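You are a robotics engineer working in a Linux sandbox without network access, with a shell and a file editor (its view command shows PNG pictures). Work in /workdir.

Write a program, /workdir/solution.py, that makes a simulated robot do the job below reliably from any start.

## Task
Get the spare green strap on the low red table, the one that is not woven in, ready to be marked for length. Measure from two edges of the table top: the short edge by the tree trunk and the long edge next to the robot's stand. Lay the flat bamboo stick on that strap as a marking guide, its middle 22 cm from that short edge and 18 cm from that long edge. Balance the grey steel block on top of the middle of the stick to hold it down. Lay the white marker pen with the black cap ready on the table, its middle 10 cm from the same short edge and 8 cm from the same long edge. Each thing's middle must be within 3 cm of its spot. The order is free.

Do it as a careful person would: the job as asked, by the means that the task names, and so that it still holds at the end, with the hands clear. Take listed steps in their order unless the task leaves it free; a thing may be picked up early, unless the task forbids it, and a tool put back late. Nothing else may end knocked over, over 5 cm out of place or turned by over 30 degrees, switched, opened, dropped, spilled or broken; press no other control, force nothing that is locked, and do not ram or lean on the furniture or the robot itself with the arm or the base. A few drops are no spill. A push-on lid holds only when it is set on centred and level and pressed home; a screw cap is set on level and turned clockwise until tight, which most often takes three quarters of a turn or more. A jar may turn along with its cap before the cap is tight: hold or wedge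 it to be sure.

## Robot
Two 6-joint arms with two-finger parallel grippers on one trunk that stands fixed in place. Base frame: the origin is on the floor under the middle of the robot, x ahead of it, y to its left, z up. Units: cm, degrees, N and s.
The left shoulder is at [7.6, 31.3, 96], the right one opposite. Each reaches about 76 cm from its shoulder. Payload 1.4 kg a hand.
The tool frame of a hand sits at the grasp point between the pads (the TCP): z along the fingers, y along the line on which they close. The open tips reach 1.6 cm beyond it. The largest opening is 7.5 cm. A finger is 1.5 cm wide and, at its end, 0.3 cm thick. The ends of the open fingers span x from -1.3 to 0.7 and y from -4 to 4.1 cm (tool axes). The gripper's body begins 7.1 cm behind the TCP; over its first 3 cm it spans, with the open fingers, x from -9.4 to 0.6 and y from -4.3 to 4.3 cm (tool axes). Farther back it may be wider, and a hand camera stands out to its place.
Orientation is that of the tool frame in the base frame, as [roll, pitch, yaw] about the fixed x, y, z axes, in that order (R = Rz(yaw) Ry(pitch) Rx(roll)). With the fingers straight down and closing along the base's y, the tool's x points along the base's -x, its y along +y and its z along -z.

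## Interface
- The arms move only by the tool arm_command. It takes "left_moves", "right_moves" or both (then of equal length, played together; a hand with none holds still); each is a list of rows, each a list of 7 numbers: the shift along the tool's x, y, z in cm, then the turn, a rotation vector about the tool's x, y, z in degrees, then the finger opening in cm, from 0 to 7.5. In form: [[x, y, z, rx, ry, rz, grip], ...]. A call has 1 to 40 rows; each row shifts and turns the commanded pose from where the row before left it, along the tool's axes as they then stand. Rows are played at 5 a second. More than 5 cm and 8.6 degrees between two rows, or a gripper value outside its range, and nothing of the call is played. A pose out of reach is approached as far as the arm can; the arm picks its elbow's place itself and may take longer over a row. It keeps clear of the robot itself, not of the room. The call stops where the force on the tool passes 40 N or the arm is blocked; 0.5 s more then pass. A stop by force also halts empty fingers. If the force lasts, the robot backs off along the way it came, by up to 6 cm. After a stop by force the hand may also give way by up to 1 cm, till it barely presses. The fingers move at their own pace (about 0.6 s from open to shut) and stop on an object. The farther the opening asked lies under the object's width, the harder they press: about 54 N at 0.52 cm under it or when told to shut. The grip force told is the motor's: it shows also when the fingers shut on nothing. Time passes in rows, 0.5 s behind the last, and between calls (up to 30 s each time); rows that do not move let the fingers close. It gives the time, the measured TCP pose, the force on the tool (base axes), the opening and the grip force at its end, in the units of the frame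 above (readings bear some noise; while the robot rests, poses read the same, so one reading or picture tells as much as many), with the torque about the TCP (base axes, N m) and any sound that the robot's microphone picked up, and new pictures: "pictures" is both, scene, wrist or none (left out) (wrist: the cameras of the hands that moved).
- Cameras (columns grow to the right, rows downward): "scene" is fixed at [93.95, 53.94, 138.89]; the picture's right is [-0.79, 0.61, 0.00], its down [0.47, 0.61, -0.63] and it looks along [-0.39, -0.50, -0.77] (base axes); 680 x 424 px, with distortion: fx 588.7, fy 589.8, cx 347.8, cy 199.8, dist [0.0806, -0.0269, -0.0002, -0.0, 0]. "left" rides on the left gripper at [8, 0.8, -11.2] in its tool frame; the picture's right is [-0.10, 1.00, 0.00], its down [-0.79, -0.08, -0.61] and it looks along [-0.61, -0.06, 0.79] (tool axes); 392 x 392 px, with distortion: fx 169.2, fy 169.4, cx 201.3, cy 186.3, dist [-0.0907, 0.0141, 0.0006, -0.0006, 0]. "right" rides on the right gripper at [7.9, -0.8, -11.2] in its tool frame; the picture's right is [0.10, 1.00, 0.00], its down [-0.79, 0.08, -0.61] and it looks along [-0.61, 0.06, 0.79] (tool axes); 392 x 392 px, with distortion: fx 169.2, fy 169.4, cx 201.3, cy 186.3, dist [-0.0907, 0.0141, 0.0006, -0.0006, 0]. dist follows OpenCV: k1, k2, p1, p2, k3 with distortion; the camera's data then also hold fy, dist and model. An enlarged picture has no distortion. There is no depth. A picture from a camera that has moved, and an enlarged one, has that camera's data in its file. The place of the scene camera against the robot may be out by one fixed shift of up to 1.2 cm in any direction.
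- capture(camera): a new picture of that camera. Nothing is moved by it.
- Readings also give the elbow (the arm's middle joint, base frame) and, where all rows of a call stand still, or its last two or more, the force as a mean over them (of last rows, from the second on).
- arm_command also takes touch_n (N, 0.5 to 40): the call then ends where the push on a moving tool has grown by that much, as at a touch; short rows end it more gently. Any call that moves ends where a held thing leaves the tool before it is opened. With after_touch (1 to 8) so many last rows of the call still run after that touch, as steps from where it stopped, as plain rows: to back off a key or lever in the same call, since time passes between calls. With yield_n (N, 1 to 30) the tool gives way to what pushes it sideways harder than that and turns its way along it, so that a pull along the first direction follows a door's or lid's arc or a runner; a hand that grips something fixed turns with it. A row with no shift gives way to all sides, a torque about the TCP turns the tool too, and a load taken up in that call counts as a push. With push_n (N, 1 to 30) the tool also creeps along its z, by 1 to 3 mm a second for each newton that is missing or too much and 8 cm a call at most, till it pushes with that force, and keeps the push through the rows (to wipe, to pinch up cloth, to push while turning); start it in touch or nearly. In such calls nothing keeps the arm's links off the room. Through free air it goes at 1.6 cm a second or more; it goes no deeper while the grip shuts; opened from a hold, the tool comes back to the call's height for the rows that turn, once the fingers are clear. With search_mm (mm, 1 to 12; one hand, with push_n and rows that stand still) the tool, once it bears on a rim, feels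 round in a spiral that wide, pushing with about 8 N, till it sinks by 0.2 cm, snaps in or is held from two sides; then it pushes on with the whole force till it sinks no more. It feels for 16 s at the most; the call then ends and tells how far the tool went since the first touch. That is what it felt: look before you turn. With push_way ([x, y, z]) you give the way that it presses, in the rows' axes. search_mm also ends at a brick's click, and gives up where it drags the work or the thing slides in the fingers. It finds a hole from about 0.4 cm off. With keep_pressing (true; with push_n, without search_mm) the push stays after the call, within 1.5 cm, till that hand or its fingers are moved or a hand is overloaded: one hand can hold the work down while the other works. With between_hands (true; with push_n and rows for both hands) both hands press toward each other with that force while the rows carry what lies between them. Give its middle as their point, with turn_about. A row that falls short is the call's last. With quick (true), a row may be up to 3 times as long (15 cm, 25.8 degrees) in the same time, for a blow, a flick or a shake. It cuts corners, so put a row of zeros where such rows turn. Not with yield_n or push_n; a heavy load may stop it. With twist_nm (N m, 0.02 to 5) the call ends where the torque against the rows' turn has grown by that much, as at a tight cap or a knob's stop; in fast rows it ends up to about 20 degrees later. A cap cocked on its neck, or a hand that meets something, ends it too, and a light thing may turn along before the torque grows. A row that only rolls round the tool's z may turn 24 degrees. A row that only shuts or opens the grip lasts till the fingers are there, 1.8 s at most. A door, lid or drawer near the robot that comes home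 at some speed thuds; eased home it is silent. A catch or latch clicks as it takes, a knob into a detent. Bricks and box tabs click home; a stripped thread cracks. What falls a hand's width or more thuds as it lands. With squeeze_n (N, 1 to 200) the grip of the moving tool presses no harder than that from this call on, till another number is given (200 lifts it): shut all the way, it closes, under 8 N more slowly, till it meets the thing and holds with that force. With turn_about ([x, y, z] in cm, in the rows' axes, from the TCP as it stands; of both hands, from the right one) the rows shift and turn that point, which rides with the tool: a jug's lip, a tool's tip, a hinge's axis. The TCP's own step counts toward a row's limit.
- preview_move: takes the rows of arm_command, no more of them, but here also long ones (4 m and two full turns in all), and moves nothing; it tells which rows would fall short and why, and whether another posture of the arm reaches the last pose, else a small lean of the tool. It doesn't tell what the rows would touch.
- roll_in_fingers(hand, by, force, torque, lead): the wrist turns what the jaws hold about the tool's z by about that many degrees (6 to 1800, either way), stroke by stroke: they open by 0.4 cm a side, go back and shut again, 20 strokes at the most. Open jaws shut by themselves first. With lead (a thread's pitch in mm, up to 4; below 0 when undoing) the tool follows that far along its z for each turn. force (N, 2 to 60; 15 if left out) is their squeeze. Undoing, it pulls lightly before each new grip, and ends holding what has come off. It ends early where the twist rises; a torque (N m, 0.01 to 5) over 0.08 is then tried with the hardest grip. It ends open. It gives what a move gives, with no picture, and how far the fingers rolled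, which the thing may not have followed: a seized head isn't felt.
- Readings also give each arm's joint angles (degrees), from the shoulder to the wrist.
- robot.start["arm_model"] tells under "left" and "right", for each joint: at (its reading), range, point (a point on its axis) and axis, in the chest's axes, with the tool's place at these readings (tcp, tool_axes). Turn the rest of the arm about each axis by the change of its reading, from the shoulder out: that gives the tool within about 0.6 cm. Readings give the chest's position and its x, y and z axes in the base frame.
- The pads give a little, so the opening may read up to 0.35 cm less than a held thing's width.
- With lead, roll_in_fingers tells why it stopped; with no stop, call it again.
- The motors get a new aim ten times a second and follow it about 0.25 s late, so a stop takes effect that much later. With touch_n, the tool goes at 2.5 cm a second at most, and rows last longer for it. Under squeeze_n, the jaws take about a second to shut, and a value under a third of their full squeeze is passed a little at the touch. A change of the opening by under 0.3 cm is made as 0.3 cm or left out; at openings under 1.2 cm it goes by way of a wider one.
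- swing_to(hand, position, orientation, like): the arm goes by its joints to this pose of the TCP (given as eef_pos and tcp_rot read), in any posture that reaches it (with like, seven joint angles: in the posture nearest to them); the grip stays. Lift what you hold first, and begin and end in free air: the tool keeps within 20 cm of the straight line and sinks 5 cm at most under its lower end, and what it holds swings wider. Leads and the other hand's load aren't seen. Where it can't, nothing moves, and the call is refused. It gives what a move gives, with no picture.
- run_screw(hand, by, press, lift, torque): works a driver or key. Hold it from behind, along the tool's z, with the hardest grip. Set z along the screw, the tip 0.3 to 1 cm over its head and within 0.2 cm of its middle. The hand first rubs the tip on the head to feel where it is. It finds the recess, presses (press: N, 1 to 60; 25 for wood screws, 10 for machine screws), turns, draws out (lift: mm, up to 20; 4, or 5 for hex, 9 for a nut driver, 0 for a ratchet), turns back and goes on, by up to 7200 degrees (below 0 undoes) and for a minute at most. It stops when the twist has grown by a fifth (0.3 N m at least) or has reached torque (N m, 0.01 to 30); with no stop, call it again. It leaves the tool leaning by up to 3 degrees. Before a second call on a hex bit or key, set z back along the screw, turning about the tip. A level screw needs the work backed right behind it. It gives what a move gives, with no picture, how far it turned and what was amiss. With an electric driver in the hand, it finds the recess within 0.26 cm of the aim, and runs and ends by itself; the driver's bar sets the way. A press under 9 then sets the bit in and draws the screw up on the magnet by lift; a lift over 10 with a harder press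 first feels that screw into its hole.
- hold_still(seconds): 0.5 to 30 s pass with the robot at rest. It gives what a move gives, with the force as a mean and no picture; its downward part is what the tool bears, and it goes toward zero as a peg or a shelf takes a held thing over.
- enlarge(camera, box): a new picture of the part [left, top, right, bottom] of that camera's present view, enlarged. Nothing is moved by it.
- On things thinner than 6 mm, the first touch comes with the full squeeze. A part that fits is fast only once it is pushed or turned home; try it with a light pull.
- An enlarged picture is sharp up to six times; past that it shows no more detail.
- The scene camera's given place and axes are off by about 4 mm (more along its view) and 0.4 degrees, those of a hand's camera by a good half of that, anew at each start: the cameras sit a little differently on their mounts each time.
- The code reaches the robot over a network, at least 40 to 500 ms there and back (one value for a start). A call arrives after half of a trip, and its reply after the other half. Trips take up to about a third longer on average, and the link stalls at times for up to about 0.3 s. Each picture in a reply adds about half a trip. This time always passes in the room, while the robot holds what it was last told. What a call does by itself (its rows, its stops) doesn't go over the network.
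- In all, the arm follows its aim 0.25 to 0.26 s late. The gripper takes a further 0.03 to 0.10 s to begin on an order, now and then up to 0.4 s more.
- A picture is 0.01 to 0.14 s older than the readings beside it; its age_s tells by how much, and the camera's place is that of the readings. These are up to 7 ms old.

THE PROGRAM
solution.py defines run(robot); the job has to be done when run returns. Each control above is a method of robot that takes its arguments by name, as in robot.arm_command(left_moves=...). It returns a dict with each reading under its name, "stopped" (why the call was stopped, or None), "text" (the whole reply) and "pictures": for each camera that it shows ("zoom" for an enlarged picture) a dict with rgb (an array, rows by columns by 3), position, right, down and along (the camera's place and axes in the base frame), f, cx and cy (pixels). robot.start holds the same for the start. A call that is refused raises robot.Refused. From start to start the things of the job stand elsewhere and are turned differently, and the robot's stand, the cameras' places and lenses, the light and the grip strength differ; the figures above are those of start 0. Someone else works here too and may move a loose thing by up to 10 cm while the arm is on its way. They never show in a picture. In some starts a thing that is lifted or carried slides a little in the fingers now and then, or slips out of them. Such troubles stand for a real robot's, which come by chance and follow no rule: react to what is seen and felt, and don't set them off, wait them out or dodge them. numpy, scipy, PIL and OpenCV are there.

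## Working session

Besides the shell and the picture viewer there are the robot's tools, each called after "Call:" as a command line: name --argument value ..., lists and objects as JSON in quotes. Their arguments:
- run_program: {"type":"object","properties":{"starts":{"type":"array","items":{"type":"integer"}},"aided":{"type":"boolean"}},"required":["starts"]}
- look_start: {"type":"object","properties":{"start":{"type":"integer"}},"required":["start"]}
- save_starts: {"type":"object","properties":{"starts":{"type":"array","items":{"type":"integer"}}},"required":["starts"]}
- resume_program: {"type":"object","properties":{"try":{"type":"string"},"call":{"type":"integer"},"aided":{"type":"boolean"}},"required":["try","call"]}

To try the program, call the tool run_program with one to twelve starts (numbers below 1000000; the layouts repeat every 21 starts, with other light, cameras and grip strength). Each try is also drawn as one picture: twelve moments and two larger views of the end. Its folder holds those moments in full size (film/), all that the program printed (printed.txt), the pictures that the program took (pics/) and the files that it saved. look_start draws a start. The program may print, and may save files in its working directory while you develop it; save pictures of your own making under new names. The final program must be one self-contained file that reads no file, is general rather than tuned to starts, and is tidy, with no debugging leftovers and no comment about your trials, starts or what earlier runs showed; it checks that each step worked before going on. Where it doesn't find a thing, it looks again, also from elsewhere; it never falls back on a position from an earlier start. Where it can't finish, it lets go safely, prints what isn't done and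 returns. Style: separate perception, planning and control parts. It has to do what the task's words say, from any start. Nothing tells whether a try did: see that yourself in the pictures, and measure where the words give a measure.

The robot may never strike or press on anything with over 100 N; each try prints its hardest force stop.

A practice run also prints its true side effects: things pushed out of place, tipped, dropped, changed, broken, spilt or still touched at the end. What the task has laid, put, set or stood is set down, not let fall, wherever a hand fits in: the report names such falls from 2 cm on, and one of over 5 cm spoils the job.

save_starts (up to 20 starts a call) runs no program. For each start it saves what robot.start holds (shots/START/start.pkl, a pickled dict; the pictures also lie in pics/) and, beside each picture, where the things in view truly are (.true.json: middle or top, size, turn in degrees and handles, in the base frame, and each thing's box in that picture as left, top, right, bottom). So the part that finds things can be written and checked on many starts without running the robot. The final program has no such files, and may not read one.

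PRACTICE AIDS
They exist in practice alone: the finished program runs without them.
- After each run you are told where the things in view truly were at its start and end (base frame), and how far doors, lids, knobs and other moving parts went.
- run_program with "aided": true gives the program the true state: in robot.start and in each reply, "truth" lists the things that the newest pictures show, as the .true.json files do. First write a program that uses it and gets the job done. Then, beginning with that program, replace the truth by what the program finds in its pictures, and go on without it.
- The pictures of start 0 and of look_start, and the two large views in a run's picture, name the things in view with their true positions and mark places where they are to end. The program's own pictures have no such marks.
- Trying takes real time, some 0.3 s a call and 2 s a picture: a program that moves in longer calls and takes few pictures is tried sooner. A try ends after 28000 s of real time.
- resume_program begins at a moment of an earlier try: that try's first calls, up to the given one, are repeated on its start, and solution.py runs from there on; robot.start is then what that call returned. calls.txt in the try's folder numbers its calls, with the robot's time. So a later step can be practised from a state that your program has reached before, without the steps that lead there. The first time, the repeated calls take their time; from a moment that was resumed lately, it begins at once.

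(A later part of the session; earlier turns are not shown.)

View /workdir/dev/w.png

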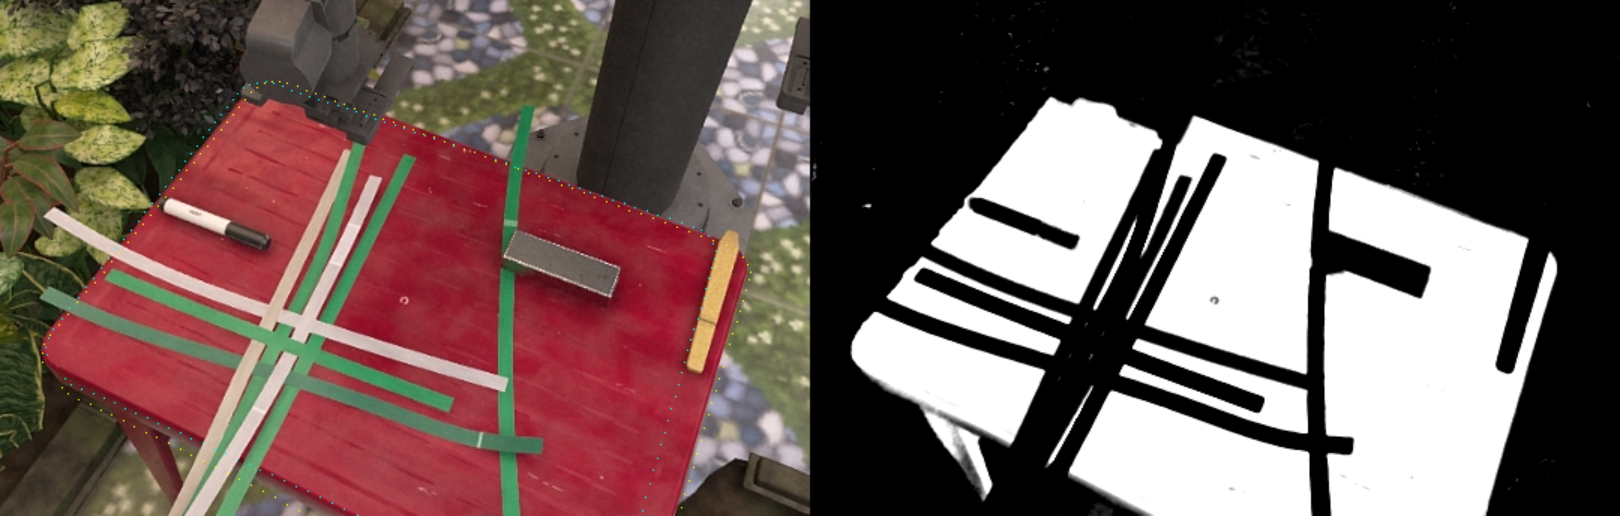

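```bash
cd /workdir/dev && ls && cat build.sh && cat p1_head.py p2_view.py
```

```text
all.py
brief.sh
build.sh
col.py
devtail.py
ed.py
exp1.py
exp2.py
fake.py
fric.pkl
held.pkl
kin.py
kin0.py
lib.py
m0.png
m12.png
m18.png
m6.png
mont.py
mont2.py
ortho.py
p1_head.py
p2_view.bak
p2_view.py
p3_hand.py
p4_things.bak
p4_things.py
p5_plan.bak
p5_plan.py
p5_plan.v13
p6_arm.bak
p6_arm.py
p6_arm.v13
p7_job.bak
p7_job.py
p7_job.v13
reg.pkl
sol.py
straps.npy
summ.py
t1.py
t_col.py
t_det.py
t_fric.py
t_fric2.py
t_held0.py
t_held1.py
t_held2.py
t_held3.py
t_held4.py
t_lat.py
t_moved.py
t_plan.py
t_ramp.py
t_reg.py
t_rel.py
t_replay.py
t_sc.py
t_shape.py
t_stick.py
t_stiff.py
t_stiff2.py
t_surv.py
t_table.py
t_vis.py
w.png
w_006_start14.png
w_006_start29.png
w_006_start3.png
#!/bin/bash
# build.sh dev | final
cd /workdir/dev
cat p1_head.py p2_view.py p3_hand.py p4_things.py p5_plan.py p6_arm.py p7_job.py > all.py
cat all.py > sol.py; printf '\n\ndef trace(*a):\n    if VERBOSE: print(*a)\nVERBOSE=False\n' >> sol.py
if [ "$1" = final ]; then grep -v '^ *trace(' all.py > ../solution.py
elif [ "$1" = dev ]; then cat all.py devtail.py > ../solution.py; fi
"""Lay the bamboo stick on the spare strap, balance the steel block on it, lay the pen ready.

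Lengths are in cm, angles in degrees.  Nearly everything is worked out in the table's frame:
its origin is the middle of the top, x leads across it away from the robot's stand, y along it
toward the tree trunk (the left end, seen from the stand), z up.
"""
from copy import copy
from dataclasses import dataclass, replace

import cv2
import numpy as np
from scipy import ndimage
from scipy.spatial.transform import Rotation

HANDS = ("left", "right")
TOP = np.array([44.0, 63.0])        # the table top, across and along
CORNER_RADIUS = 3.3
SKIRT_DEPTH = 4.5
SIZE = {"stick": (18.0, 2.2, 0.7), "block": (12.0, 4.0, 2.5), "pen": (13.5, 1.8, 1.8),
        "strap": (36.0, 1.5, 0.1)}  # of the spare strap, the stretch round the stick's spot


def spot(from_short_edge, from_long_edge):
    return np.array([from_long_edge - TOP[0] / 2, TOP[1] / 2 - from_short_edge])


STICK_SPOT = spot(22.0, 18.0)
PEN_SPOT = spot(10.0, 8.0)


# ------------------------------------------------------------------ geometry

def pose(rotation=np.eye(3), position=(0.0, 0.0, 0.0)):
    matrix = np.eye(4)
    matrix[:3, :3], matrix[:3, 3] = rotation, position
    return matrix


def turn(vector):
    return Rotation.from_rotvec(vector, degrees=True).as_matrix()


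def turn_vector(rotation):
    return Rotation.from_matrix(rotation).as_rotvec(degrees=True)


def apply(matrix, points):
    return np.asarray(points, float) @ matrix[:3, :3].T + matrix[:3, 3]


def nudged(matrix, change, pivot=None):
    """The pose shifted by change[:3] and turned by change[3:] about the pivot (its own origin)."""
    pivot = matrix[:3, 3] if pivot is None else pivot
    rotation = turn(change[3:])
    return pose(rotation, pivot - rotation @ pivot + change[:3]) @ matrix


def direction(yaw):
    return np.array([np.cos(np.radians(yaw)), np.sin(np.radians(yaw))])


def bearing(vector):
    return np.degrees(np.arctan2(vector[1], vector[0]))


def wrap(angle, period=360.0):
    return (angle + period / 2) % period - period / 2


def at_height(xy, z):
    xy = np.asarray(xy, float)
    return np.concatenate([xy, np.broadcast_to(z, xy.shape[:-1])[..., None]], axis=-1)


def box_corners(xs, ys, zs):
    return np.array([[x, y, z] for x in xs for y in ys for z in zs], float)


def inside_table(xy):
    """How far points lie inside the edges of the table top."""
    return np.min(TOP / 2 - np.abs(np.asarray(xy)[..., :2]), axis=-1)


@dataclass(frozen=True)
class Thing:
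    """A thing that lies flat.  Its yaw leads along it, for the pen toward the cap."""
    name: str
    xy: np.ndarray
    yaw: float
    foot: float = 0.0

    @property
    def frame(self):
        return pose(turn([0, 0, self.yaw]), [*self.xy, self.foot])

    @property
    def top(self):
        return self.foot + SIZE[self.name][2]

    def shifted(self, along, across):
        return replace(self, xy=self.xy + along * direction(self.yaw) + across * direction(self.yaw + 90))

    def corners(self, margin=0.0):
        length, width, height = SIZE[self.name]
        sides = np.array([-1.0, 1.0])
        return apply(self.frame, box_corners(sides * (length / 2 + margin), sides * (width / 2 + margin), (0, height)))

    def local(self, xy):
        """Points as (along, across) from the thing's middle."""
        along = direction(self.yaw)
        return (np.asarray(xy)[..., :2] - self.xy) @ np.array([along, [-along[1], along[0]]]).T

    def distance(self, xy):
        """How far points lie outside the thing's footprint (below 0 inside)."""
        beyond = np.abs(self.local(xy)) - np.array(SIZE[self.name][:2]) / 2
        return np.linalg.norm(np.maximum(beyond, 0), axis=-1) + np.minimum(beyond.max(axis=-1), 0)

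    def rim(self):
        length, width, _ = SIZE[self.name]
        points = [[x, y, 0] for x in np.linspace(-length / 2, length / 2, 13) for y in (-width / 2, 0, width / 2)]
        return apply(self.frame, points)[:, :2]

    def gap(self, other):
        return min(self.distance(other.rim()).min(), other.distance(self.rim()).min())


# ------------------------------------------------------------------ perception

def ramp(value, low, high):
    return np.clip((value - low) / (high - low), 0, 1)


def colour_classes(rgb):
    """For each pixel, how much it looks like the red top, a green strap, bamboo, white or black."""
    image = cv2.GaussianBlur(rgb.astype(np.float32), (0, 0), 0.6)
    r, g, b = cv2.split(image)
    level = r + g + 20
    redness = (r - g - 1.5 * np.maximum(g - b, 0)) / level
    nearby = cv2.blur(cv2.dilate(cv2.blur(redness, (3, 3)), np.ones((11, 11), np.uint8)), (11, 11))
    red = ramp(redness / np.maximum(nearby, 0.25), 0.2, 0.7)
    green = ramp((g - r) / level, 0.05, 0.16)
    yellow = ramp((np.minimum(r, g) - b) / level, 0.045, 0.095) * ramp(r - g, -8, 4) * (1 - red)
    grey = np.clip(1 - red - green - yellow, 0, 1)
    table_level = np.median(r[redness > 0.25]) if np.any(redness > 0.25) else 150.0
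    light = g / table_level
    return {"red": red, "green": green, "yellow": yellow, "grey": grey,
            "white": grey * ramp(light, 0.45, 0.8), "black": ramp(r / table_level, 0.7, 0.45) * (1 - green) * ramp(redness, 0.4, 0.2)}


def sample(image, pixels):
    return ndimage.map_coordinates(image, [pixels[..., 1], pixels[..., 0]], order=1, mode="nearest")


class View:
    """A picture with its camera's pose, its colour classes and the part that nothing hides."""

    def __init__(self, picture):
        self.rgb = picture["rgb"]
        self.focal = np.array([picture["f"], picture.get("fy", picture["f"])])
        self.centre = np.array([picture["cx"], picture["cy"]])
        self.lens = np.array(picture.get("dist", np.zeros(5)), float)
        self.pose = camera_pose(picture)
        self.colour = colour_classes(self.rgb)
        self.clear = np.zeros(self.rgb.shape[:2], np.uint8)
        self.clear[2:-2, 2:-2] = 1

    @property
    def eye(self):
        return self.pose[:3, 3]

    def project(self, points, camera=None):
        camera = self.pose if camera is None else camera
        local = (points - camera[:3, 3]) @ camera[:3, :3]
        flat = local[..., :2] / np.maximum(local[..., 2:], 1e-3)
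        flat = flat / np.maximum(np.linalg.norm(flat, axis=-1, keepdims=True) / 2.5, 1)
        x, y = flat[..., 0], flat[..., 1]
        k1, k2, p1, p2, k3 = self.lens
        r2 = x * x + y * y
        gain = 1 + r2 * (k1 + r2 * (k2 + r2 * k3))
        bent = np.stack([x * gain + 2 * p1 * x * y + p2 * (r2 + 2 * x * x),
                         y * gain + 2 * p2 * x * y + p1 * (r2 + 2 * y * y)], axis=-1)
        return bent * self.focal + self.centre

    def cast(self, pixels, z):
        """Where the rays through these pixels meet the level z."""
        bent = ((np.asarray(pixels, float) - self.centre) / self.focal).reshape(-1, 1, 2)
        flat = cv2.undistortPoints(bent, np.eye(3), self.lens).reshape(-1, 2)
        rays = at_height(flat, 1.0) @ self.pose[:3, :3].T
        return self.eye + rays * ((z - self.eye[2]) / np.minimum(rays[:, 2:], -1e-3))

    def shows(self, pixels):
        rows = np.clip(np.rint(pixels[..., 1]).astype(int), 0, self.clear.shape[0] - 1)
        columns = np.clip(np.rint(pixels[..., 0]).astype(int), 0, self.clear.shape[1] - 1)
        return self.clear[rows, columns] > 0

    def outline(self, corners):
        """The mask of a convex body."""
        mask = np.zeros_like(self.clear)
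        pairs = corners[:, None, None] + (corners[None, :, None] - corners[:, None, None]) * np.linspace(0, 1, 5)[:, None]
        points = pairs.reshape(-1, 3)
        points = points[(points - self.eye) @ self.pose[:3, 2] > 0.5]
        if len(points) > 2:
            cv2.fillConvexPoly(mask, cv2.convexHull(np.rint(self.project(points)).astype(np.int32)), 1)
        return mask

    def masked(self, keep):
        view = copy(self)
        view.clear = self.clear * keep
        return view

    def without(self, bodies):
        """The view less these convex bodies and a little round them."""
        covered = sum((self.outline(corners) for corners in bodies), np.zeros_like(self.clear))
        return self.masked(cv2.dilate(covered, np.ones((7, 7), np.uint8)) == 0)

    def over_table(self):
        """The view less all that has the floor or the room behind it."""
        pixels = np.indices(self.clear.shape)[::-1].reshape(2, -1).T
        return self.masked(inside_table(self.cast(pixels, 0.0)).reshape(self.clear.shape) > 0.3)


def camera_pose(picture):
    axes = np.array([picture["right"], picture["down"], picture["along"]], float).T
    return pose(Rotation.from_matrix(axes).as_matrix(), picture["position"])


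@dataclass
class Edges:
    """Points on edges, each with the edge's run and the way from its inner to its outer side."""
    points: np.ndarray
    run: np.ndarray
    outward: np.ndarray

    def __add__(self, other):
        return Edges(*(np.vstack(pair) for pair in zip(vars(self).values(), vars(other).values())))

    def __getitem__(self, which):
        return Edges(*(part[which] for part in vars(self).values()))

    def moved(self, matrix):
        return Edges(apply(matrix, self.points), self.run @ matrix[:3, :3].T, self.outward @ matrix[:3, :3].T)

    @staticmethod
    def level(points, outward):
        outward = at_height(outward, 0.0)
        return Edges(np.asarray(points, float), np.cross([0, 0, 1.0], outward), outward)


def find_edges(view, field, edges, camera, reach, swell):
    """Look across each expected edge, by up to reach cm, for where the field falls outward.

    Gives the pixels found, the edges' normals in the picture, the pixels per cm and the trust in each."""
    pixels = view.project(edges.points, camera)
    run = view.project(edges.points + 0.1 * edges.run, camera) - pixels
    normal = run[:, ::-1] * [1, -1] / (np.linalg.norm(run, axis=1, keepdims=True) + 1e-9)
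    scale = 10 * np.sum((view.project(edges.points + 0.1 * edges.outward, camera) - pixels) * normal, axis=1)
    normal, scale = normal * np.sign(scale)[:, None], np.abs(scale)
    pixels = pixels + swell * normal
    span = np.clip(reach * scale, 2, 30)
    share = np.linspace(-1, 1, 25)
    line = pixels[:, None] + (span[:, None] * share)[..., None] * normal[:, None]
    step = normal[:, None] * np.clip(0.12 * scale, 1.2, 3)[:, None, None]
    fall = (sample(field, line - step) - sample(field, line + step)) * view.shows(line - step) * view.shows(line + step)
    best = np.argmax(fall * (1 - 0.4 * share ** 2), axis=1)
    strength = fall[np.arange(len(best)), best]
    apart = np.abs(share - share[best][:, None]) * span[:, None]
    weight = np.maximum(fall - 0.6 * strength[:, None], 0) * (apart < 2.5 * np.linalg.norm(step, axis=-1)) + 1e-9
    offset = span * (weight @ share) / weight.sum(axis=1)
    trust = ramp(strength, 0.2, 0.5) * view.shows(pixels) * (scale > 0.7)
    return pixels + offset[:, None] * normal, normal, scale, trust


def fit_edges(view, field, model, start, spread, reaches, slack=0.1):
    """Fit model(x) -> (edges, camera pose) to a picture, x being drawn to 0 within spread.

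    Blur makes all edges seem to lie a little in or out; that swell is fitted along with x.
    Gives x and the share of the edges in view that were found where the model has them."""
    x, spread = np.r_[start, 0.0], np.r_[spread, 1.0]
    for reach in reaches:
        edges, camera = model(x[:-1])
        found, normal, scale, trust = find_edges(view, field, edges, camera, reach, x[-1])
        noise = np.hypot(0.5, max(slack, 0.3 * reach) * scale)

        def misfit(values):
            moved, moved_camera = model(values[:-1])
            return (np.sum((view.project(moved.points, moved_camera) - found) * normal, axis=1) + values[-1]) / noise

        error = misfit(x)
        slope = np.stack([(misfit(x + 0.01 * unit) - error) / 0.01 for unit in np.eye(len(x))], axis=1)
        change = np.zeros(len(x))
        for softness in (12, 6, 3, 2, 2):
            weight = 0.25 * trust / (1 + (error + slope @ change) ** 2 / softness) ** 2
            change = -np.linalg.solve(slope.T * weight @ slope + np.diag(spread ** -2.0),
                                      slope.T @ (weight * error) + x / spread ** 2)
        x = x + change
    in_view = view.shows(view.project(edges.points, camera)) & (scale > 0.7)
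    matched = trust * (np.abs(error + slope @ change) < 2)
    return x[:-1], matched.sum() / max(in_view.sum(), 12)


def search(score, spread, rounds=6, count=300):
    """The x near 0 with the best score, by a cloud of trials that shrinks round the best ones."""
    random = np.random.default_rng(0)
    best = np.zeros((1, len(spread)))
    for stage in range(rounds):
        parents = best[random.integers(len(best), size=count * (3 if stage == 0 else 1))]
        trials = np.vstack([best, parents + random.normal(size=parents.shape) * spread * 0.62 ** stage])
        best = trials[np.argsort([-score(x) for x in trials])[:max(24 - 4 * stage, 4)]]
    return best[0]


def table_edges(eye):
    """The table's outline as seen from a point: the top's far edges, the skirt's foot on the near sides."""
    half = TOP / 2 - CORNER_RADIUS
    core, outward = [], []
    for quarter in range(4):
        out, ahead = direction(90 * quarter), direction(90 * quarter + 90)
        reach = np.abs(ahead) @ half
        for along in np.linspace(-reach, reach, int(reach * 1.5)):
            core.append(out * half + ahead * along)
            outward.append(out)
        for angle in (18, 36, 54, 72):
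            core.append((out + ahead) * half)
            outward.append(direction(90 * quarter + angle))
    core, outward = np.array(core), np.array(outward)
    facing = np.sum((eye[:2] - core) * outward, axis=1) > CORNER_RADIUS
    return Edges.level(at_height(core + outward * CORNER_RADIUS, np.where(facing, -SKIRT_DEPTH, -0.2)), outward)


def edge_contrast(view, red, edges, camera, step):
    inner = view.project(edges.points - step * edges.outward, camera)
    outer = view.project(edges.points + step * edges.outward, camera)
    seen = view.shows(inner) & view.shows(outer)
    return np.sum((sample(red, inner) - sample(red, outer)) * seen) / (seen.sum() + 0.15 * len(seen))


def find_table(picture):
    """The table's frame in the base frame, from a picture of the scene camera, and how well it fits."""
    view = View(picture)
    red = view.colour["red"]
    solid = cv2.morphologyEx((red > 0.5).astype(np.uint8), cv2.MORPH_CLOSE, np.ones((19, 19), np.uint8))
    solid = cv2.morphologyEx(solid, cv2.MORPH_OPEN, cv2.getStructuringElement(cv2.MORPH_ELLIPSE, (41, 41)))
    count, labels, stats, _ = cv2.connectedComponentsWithStats(solid)
    if count < 2:
        return None, 0.0
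    pixels = np.argwhere(labels == 1 + np.argmax(stats[1:, cv2.CC_STAT_AREA]))[::15, ::-1]
    shadow = cv2.convexHull(view.cast(pixels, 0.0)[:, :2].astype(np.float32))
    corners = cv2.boxPoints(cv2.minAreaRect(shadow))
    middle = at_height(corners.mean(axis=0), 0.0)
    middle = view.eye + (middle - view.eye) * np.sqrt(np.prod(TOP + 1) / cv2.contourArea(shadow))
    ray = (middle - view.eye) / np.linalg.norm(middle - view.eye)
    side = bearing(middle) + wrap(bearing(corners[1] - corners[0]) - bearing(middle), 90)
    soft = cv2.GaussianBlur(red, (0, 0), 2)

    def frame(x):
        return pose(turn([0, 0, side + x[3]]), middle + np.r_[x[:2], 0] + x[2] * ray)

    def model(x):
        return edges, np.linalg.inv(frame(x)) @ view.pose

    def score(x):
        return sum(edge_contrast(view, soft, *model(x), step) for step in (1.0, 3.0))

    edges = table_edges(apply(np.linalg.inv(frame(np.zeros(4))), view.eye))
    x = search(score, np.array([3.0, 3.0, 6.0, 6.0]))
    edges = table_edges(model(x)[1][:3, 3])
    x, quality = fit_edges(view, red, model, x, np.full(4, 30.0), (1.5, 1.0, 0.7, 0.5), slack=0.2)
    return frame(x), quality
```

```bash
cd /workdir/dev && cat p3_hand.py p4_things.py
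```

```text
def hand_parts(opening):
    """The two fingers and the gripper's body, each as the corners of a convex solid in the tool's frame."""
    inner = opening / 2
    fingers = [np.vstack([box_corners((-0.9, 0.4), side * np.array([inner, inner + 0.3]), (1.6,)),
                          box_corners((-5.8, -0.2), side * np.array([inner - 0.3, inner + 3.6]), (-6.6,))])
               for side in (-1, 1)]
    return fingers + [box_corners((-9.4, 0.8), (-6.5, 6.5), (-7.1, -16.0))]


def settle_view(view, landmarks, pivot, spread):
    """A hand camera's pose corrected so that the table's edges and landmarks fall in place, and how well they do."""
    guess, red = view.pose, view.colour["red"]
    landmarks = table_edges(view.eye) + landmarks if landmarks else table_edges(view.eye)
    landmarks = landmarks[(landmarks.points - view.eye) @ guess[:3, 2] > 3.0]
    few = landmarks[::max(len(landmarks.points) // 250, 1)]
    soft = cv2.GaussianBlur(red, (0, 0), 1.5)

    def model(x):
        return landmarks, nudged(guess, x, pivot)

    def score(x):
        camera = nudged(guess, x, pivot)
        return sum(edge_contrast(view, soft, few, camera, step) for step in (0.6, 2.0)) - 0.01 * np.sum((x / spread) ** 2)

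    trials = [fit_edges(view, red, model, x, spread, (1.2, 0.9, 0.7, 0.5, 0.4), slack=0.12)
              for x in (np.zeros(6), search(score, spread))]
    x, quality = max(trials, key=lambda trial: trial[1])
    return nudged(guess, x, pivot), quality


class Plan:
    """A raster over the table top, for pictures redrawn as seen from straight above."""
    CELL = 0.2
    xs, ys = (np.arange(-half, half, 0.2) for half in TOP / 2 + 4)
    xy = np.stack(np.meshgrid(xs, ys, indexing="ij"), axis=-1)

    @classmethod
    def draw(cls, view, names, z):
        """The named colour classes at level z, and how well the view shows each cell."""
        points = at_height(cls.xy, z)
        pixels = view.project(points).astype(np.float32)
        ray = view.eye - points
        weight = view.shows(pixels) * view.focal[0] * ray[..., 2] / np.sum(ray ** 2, axis=-1)
        return [cv2.remap(view.colour[name], pixels, None, cv2.INTER_LINEAR) for name in names], weight.astype(np.float32) ** 2

    @classmethod
    def merge(cls, views, names, z):
        drawn = [cls.draw(view, names, z) for view in views]
        total = sum(weight for _, weight in drawn)
        return [sum(layers[k] * weight for layers, weight in drawn) / (total + 1e-6) for k in range(len(names))], total > 1.0

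    @classmethod
    def at(cls, layer, xy):
        return sample(layer, (np.asarray(xy)[..., ::-1] - [cls.ys[0], cls.xs[0]]) / cls.CELL)

# How each thing looks from above: (colour class, from, to along its length).
LOOKS = {"stick": [("yellow", -9.0, 9.0)], "block": [("grey", -6.0, 6.0)],
         "pen": [("white", -5.7, 1.8), ("black", 2.3, 6.6)]}
LEAST_MATCH = {"stick": 0.42, "block": 0.64, "pen": 0.45}
LEAST_FIT, GOOD_FIT = 0.45, 0.6     # shares of a model's edges that are found in the picture
# How far a fit may stray from its start: along, across, in yaw, in height and in pitch.
ROUGHLY_KNOWN, WELL_KNOWN = (1.5, 1.5, 6.0, 0.01, 0.01), (1.5, 1.5, 1.2, 0.01, 0.01)


def match_thing(views, name, foot=0.0):
    """The place on the table that shows most of the thing, and how much it looks like it (1 at best)."""
    height, parts = SIZE[name][2], LOOKS[name]
    layers, seen = Plan.merge(views, [part[0] for part in parts], foot + (height if name == "block" else 0.7 * height))
    layers = [layer[::2, ::2] * seen[::2, ::2] for layer in layers]
    seen, xy = seen[::2, ::2].astype(np.float32), Plan.xy[::2, ::2]
    steps = np.arange(-28, 29) * 2 * Plan.CELL
    window = np.stack(np.meshgrid(steps, steps, indexing="ij"), axis=-1)

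    def spread(layer, region):
        return cv2.filter2D(layer, -1, (region / region.sum()).astype(np.float32), borderType=cv2.BORDER_CONSTANT)

    def mean(layer, region, least):
        return spread(layer, region) / np.maximum(spread(seen, region), least)

    matches = []
    for yaw in np.arange(0, 360 if name == "pen" else 180, 5.0):
        shape = Thing(name, np.zeros(2), yaw)
        along, outside = shape.local(window)[..., 0], shape.distance(window)
        body, ring = ramp(outside, 0.0, -0.4), ramp(np.abs(outside - 1.0), 0.7, 0.3)
        scores = [mean(layer, body * (along >= start) * (along <= end), 0.3 if name == "stick" else 0.6)
                  - 0.8 * mean(layer, ring * (along > start - 1.6) * (along < end + 1.6), 0.3)
                  for layer, (_, start, end) in zip(layers, parts)]
        score = np.where(inside_table(xy) > 1.0, (np.min(scores, axis=0) + np.mean(scores, axis=0)) / 2, -1)
        merit = score * (1 + 0.4 * spread(seen, body))
        cell = np.unravel_index(np.argmax(merit), merit.shape)
        matches.append((merit[cell], Thing(name, xy[cell], yaw, foot), float(score[cell])))
    return max(matches, key=lambda match: match[0])[1:]


def thing_edges(thing, eye):
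    """The edges of a thing that stand out when seen from a point, in the thing's own frame."""
    length, width, height = SIZE[thing.name]
    eye = apply(np.linalg.inv(thing.frame), eye)
    xs = np.linspace(-1, 1, 36) * (length / 2 - 0.4)
    half = np.interp(np.abs(xs), (7.0, 9.0), (0.98, 0.62)) if thing.name == "stick" else np.full(len(xs), width / 2)
    points, outward = [], []
    for side in (-1, 1):
        ys, z = side * half, 0.0 if thing.name == "stick" and side * eye[1] > width / 2 else height
        if thing.name == "pen":
            toward = np.arctan2(eye[1], eye[2] - height / 2)
            ys, z = ys * np.cos(toward), (1 - side * np.sin(toward)) * height / 2
        points += [[x, y, z] for x, y in zip(xs, ys)]
        outward += [[0, side]] * len(xs)
        z = 0.0 if side * eye[0] > length / 2 and thing.name != "block" else height
        points += [[side * length / 2, y, z] for y in np.linspace(-1, 1, 10) * (1.5 if thing.name == "block" else 0.3)]
        outward += [[side, 0]] * 10
    return Edges.level(points, np.array(outward, float))


def fit_thing(view, thing, spread=ROUGHLY_KNOWN):
    """The thing's place made exact from its edges, and the share of them that fit."""
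    colour = view.colour
    field = {"stick": colour["yellow"], "block": 0.6 * colour["grey"] + 0.4 * colour["white"],
             "pen": np.maximum(colour["grey"], colour["black"])}[thing.name]
    edges = thing_edges(thing, view.eye)

    def shifted(x):
        return replace(thing.shifted(*x[:2]), yaw=thing.yaw + x[2], foot=thing.foot + x[3])

    def model(x):
        return edges.moved(shifted(x).frame @ pose(turn([0, x[4], 0]))), view.pose

    x, quality = fit_edges(view, field, model, np.zeros(5), np.array(spread), (1.2, 1.0, 0.8, 0.6, 0.4, 0.3), slack=0.08)
    return shifted(x), quality


def find_thing(views, name, foot=0.0):
    """The thing, wherever it lies on the table, measured in the view that shows it best; None if not seen."""
    rough, score = match_thing(views, name, foot)
    trace("match", rough, score)
    if score < LEAST_MATCH[name]:
        return None
    return measure_thing(views, rough)[0]


def measure_thing(views, rough, spread=ROUGHLY_KNOWN):
    """The fit of a roughly known thing in the view that shows it best, with its quality."""
    def merit(view, quality):
        shown = view.shows(view.project(at_height(rough.rim(), rough.top))).mean()
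        return quality * (shown + 0.3) / np.sum((view.eye[:2] - rough.xy) ** 2 + view.eye[2] ** 2 / 2)

    fits = [fit_thing(view, rough, spread) for view in views]
    return fits[np.argmax([merit(view, quality) for view, (_, quality) in zip(views, fits)])]


def find_again(view, thing):
    """The thing in a close view, or None if it is not about where it was."""
    fits = [fit_thing(view, thing)]
    rough, score = match_thing([view], thing.name, thing.foot)
    if score > LEAST_MATCH[thing.name]:
        fits.append(fit_thing(view, rough))
    found, quality = max(fits, key=lambda fit: fit[1])
    trace("again", score, *fits)
    stayed = np.linalg.norm(found.xy - thing.xy) < 2.5 and abs(wrap(found.yaw - thing.yaw, 180)) < 12
    return found if quality > LEAST_FIT and stayed else None


def find_held(view, expected):
    """A thing between the fingers, where it may have slid down or along; as expected if it is not made out."""
    height = SIZE[expected.name][2]
    starts = [replace(expected.shifted(along, 0.0), foot=expected.foot - share * height)
              for along, share in ((0.0, 0.0), (0.0, 0.3), (0.0, 0.6), (-1.5, 0.0), (1.5, 0.0))]
    fits = [fit_thing(view, start, (1.0, 0.3, 0.6, 0.25 * height, 4.0)) for start in starts]
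    held, quality = max(fits, key=lambda fit: fit[1] - 0.04 * np.linalg.norm((fit[0].frame - expected.frame)[:3, 3]))
    trace("truth", "held", held, quality, expected)
    return held if quality > LEAST_FIT else expected


def find_strap(views):
    """The green strap that passes the stick's spot, straightened over a stick's length; None if not seen."""
    (green,), seen = Plan.merge(views, ["green"], SIZE["strap"][2])
    seen = seen.astype(np.float32)
    alongs, offsets = np.arange(-16.0, 16.0, 0.5)[:, None, None], np.arange(-7.0, 7.01, 0.1)
    ridge = np.interp(np.abs(np.arange(-15, 16) * 0.1), (0.5, 1.0), (1.0, -1.0))

    def trial(yaw, bow):
        xy = STICK_SPOT + alongs * direction(yaw) + (offsets[:, None] + bow * alongs ** 2) * direction(yaw + 90)
        shown = Plan.at(seen, xy)
        profile = np.sum(Plan.at(green, xy) * shown, axis=0) / np.maximum(shown.sum(axis=0), 20)
        score = np.convolve(profile, ridge, "valid") / ridge[ridge > 0].sum()
        return score.max(), yaw, offsets[15 + np.argmax(score)] + 25 * bow

    _, rough, _ = max(trial(yaw, 0.0) for yaw in np.arange(-90.0, 90.0, 2.0))
    score, yaw, offset = max(trial(rough + more, bow) for more in np.arange(-5, 5.1, 0.5) for bow in np.arange(-5, 6) * 0.001)
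    trace("strap", score, yaw, offset)
    return Thing("strap", STICK_SPOT + offset * direction(yaw + 90), yaw) if score > 0.25 else None


def strap_edges(red, usable):
    """The straps' edges on the table top, as landmarks for the hand cameras."""
    red = cv2.GaussianBlur(red, (0, 0), 1.0)
    rise = np.stack(np.gradient(red, Plan.CELL), axis=-1)
    steep = np.linalg.norm(rise, axis=-1)
    cells = np.argwhere(usable & (np.abs(red - 0.5) < 0.15) & (steep > 0.7))
    cells = tuple(cells[np.unique(cells // 4, axis=0, return_index=True)[1]].T)
    outward = -rise[cells] / steep[cells][:, None]
    return Edges.level(at_height(Plan.xy[cells] + outward * ((red[cells] - 0.5) / steep[cells])[:, None], 0.1), outward)


@dataclass
class Layout:
    """All that lies on the table: the loose things, the spare strap, a raster of all straps and their edges."""
    stick: Thing
    block: Thing
    pen: Thing
    strap: Thing
    straps: np.ndarray
    landmarks: Edges

    def others(self, name=None):
        return [thing for thing in (self.stick, self.block, self.pen) if thing.name != name]


def lies_on(thing, below):
    along, across = np.abs(below.local(thing.xy))
    return along < SIZE[below.name][0] / 2 and across < SIZE[below.name][1] / 2 + 0.5


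def read_layout(views, earlier):
    """The layout that the views show, or else the name of what they do not show."""
    block = find_thing(views, "block")
    if block is None:
        return "block"
    bare = [view.without([block.corners(0.2), replace(block, foot=0.8).corners(0.2)]) for view in views]
    stick = None
    if earlier and lies_on(block, earlier.stick):
        stick, quality = measure_thing(bare, earlier.stick, WELL_KNOWN)
        trace("under", stick, quality)
        stick = stick if quality > GOOD_FIT else None
    stick = stick or find_thing(bare, "stick")
    pen = find_thing(bare, "pen")
    if stick is None or pen is None:
        return "pen" if stick else "stick"
    bare = [view.without([stick.corners(0.2), pen.corners(0.2)]) for view in bare]
    strap = find_strap(bare)
    if strap is None:
        return "spare strap"
    stick = replace(stick, foot=strap.top if lies_on(stick, strap) else 0.0)
    if lies_on(block, stick):
        block = measure_thing(views, replace(block, foot=stick.top))[0]
    (red,), seen = Plan.merge(bare, ["red"], strap.top)
    usable = ndimage.binary_erosion(seen, iterations=4) & (inside_table(Plan.xy) > 1.5)
    return Layout(stick, block, pen, strap, (1 - red) * usable, strap_edges(red, usable))
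```

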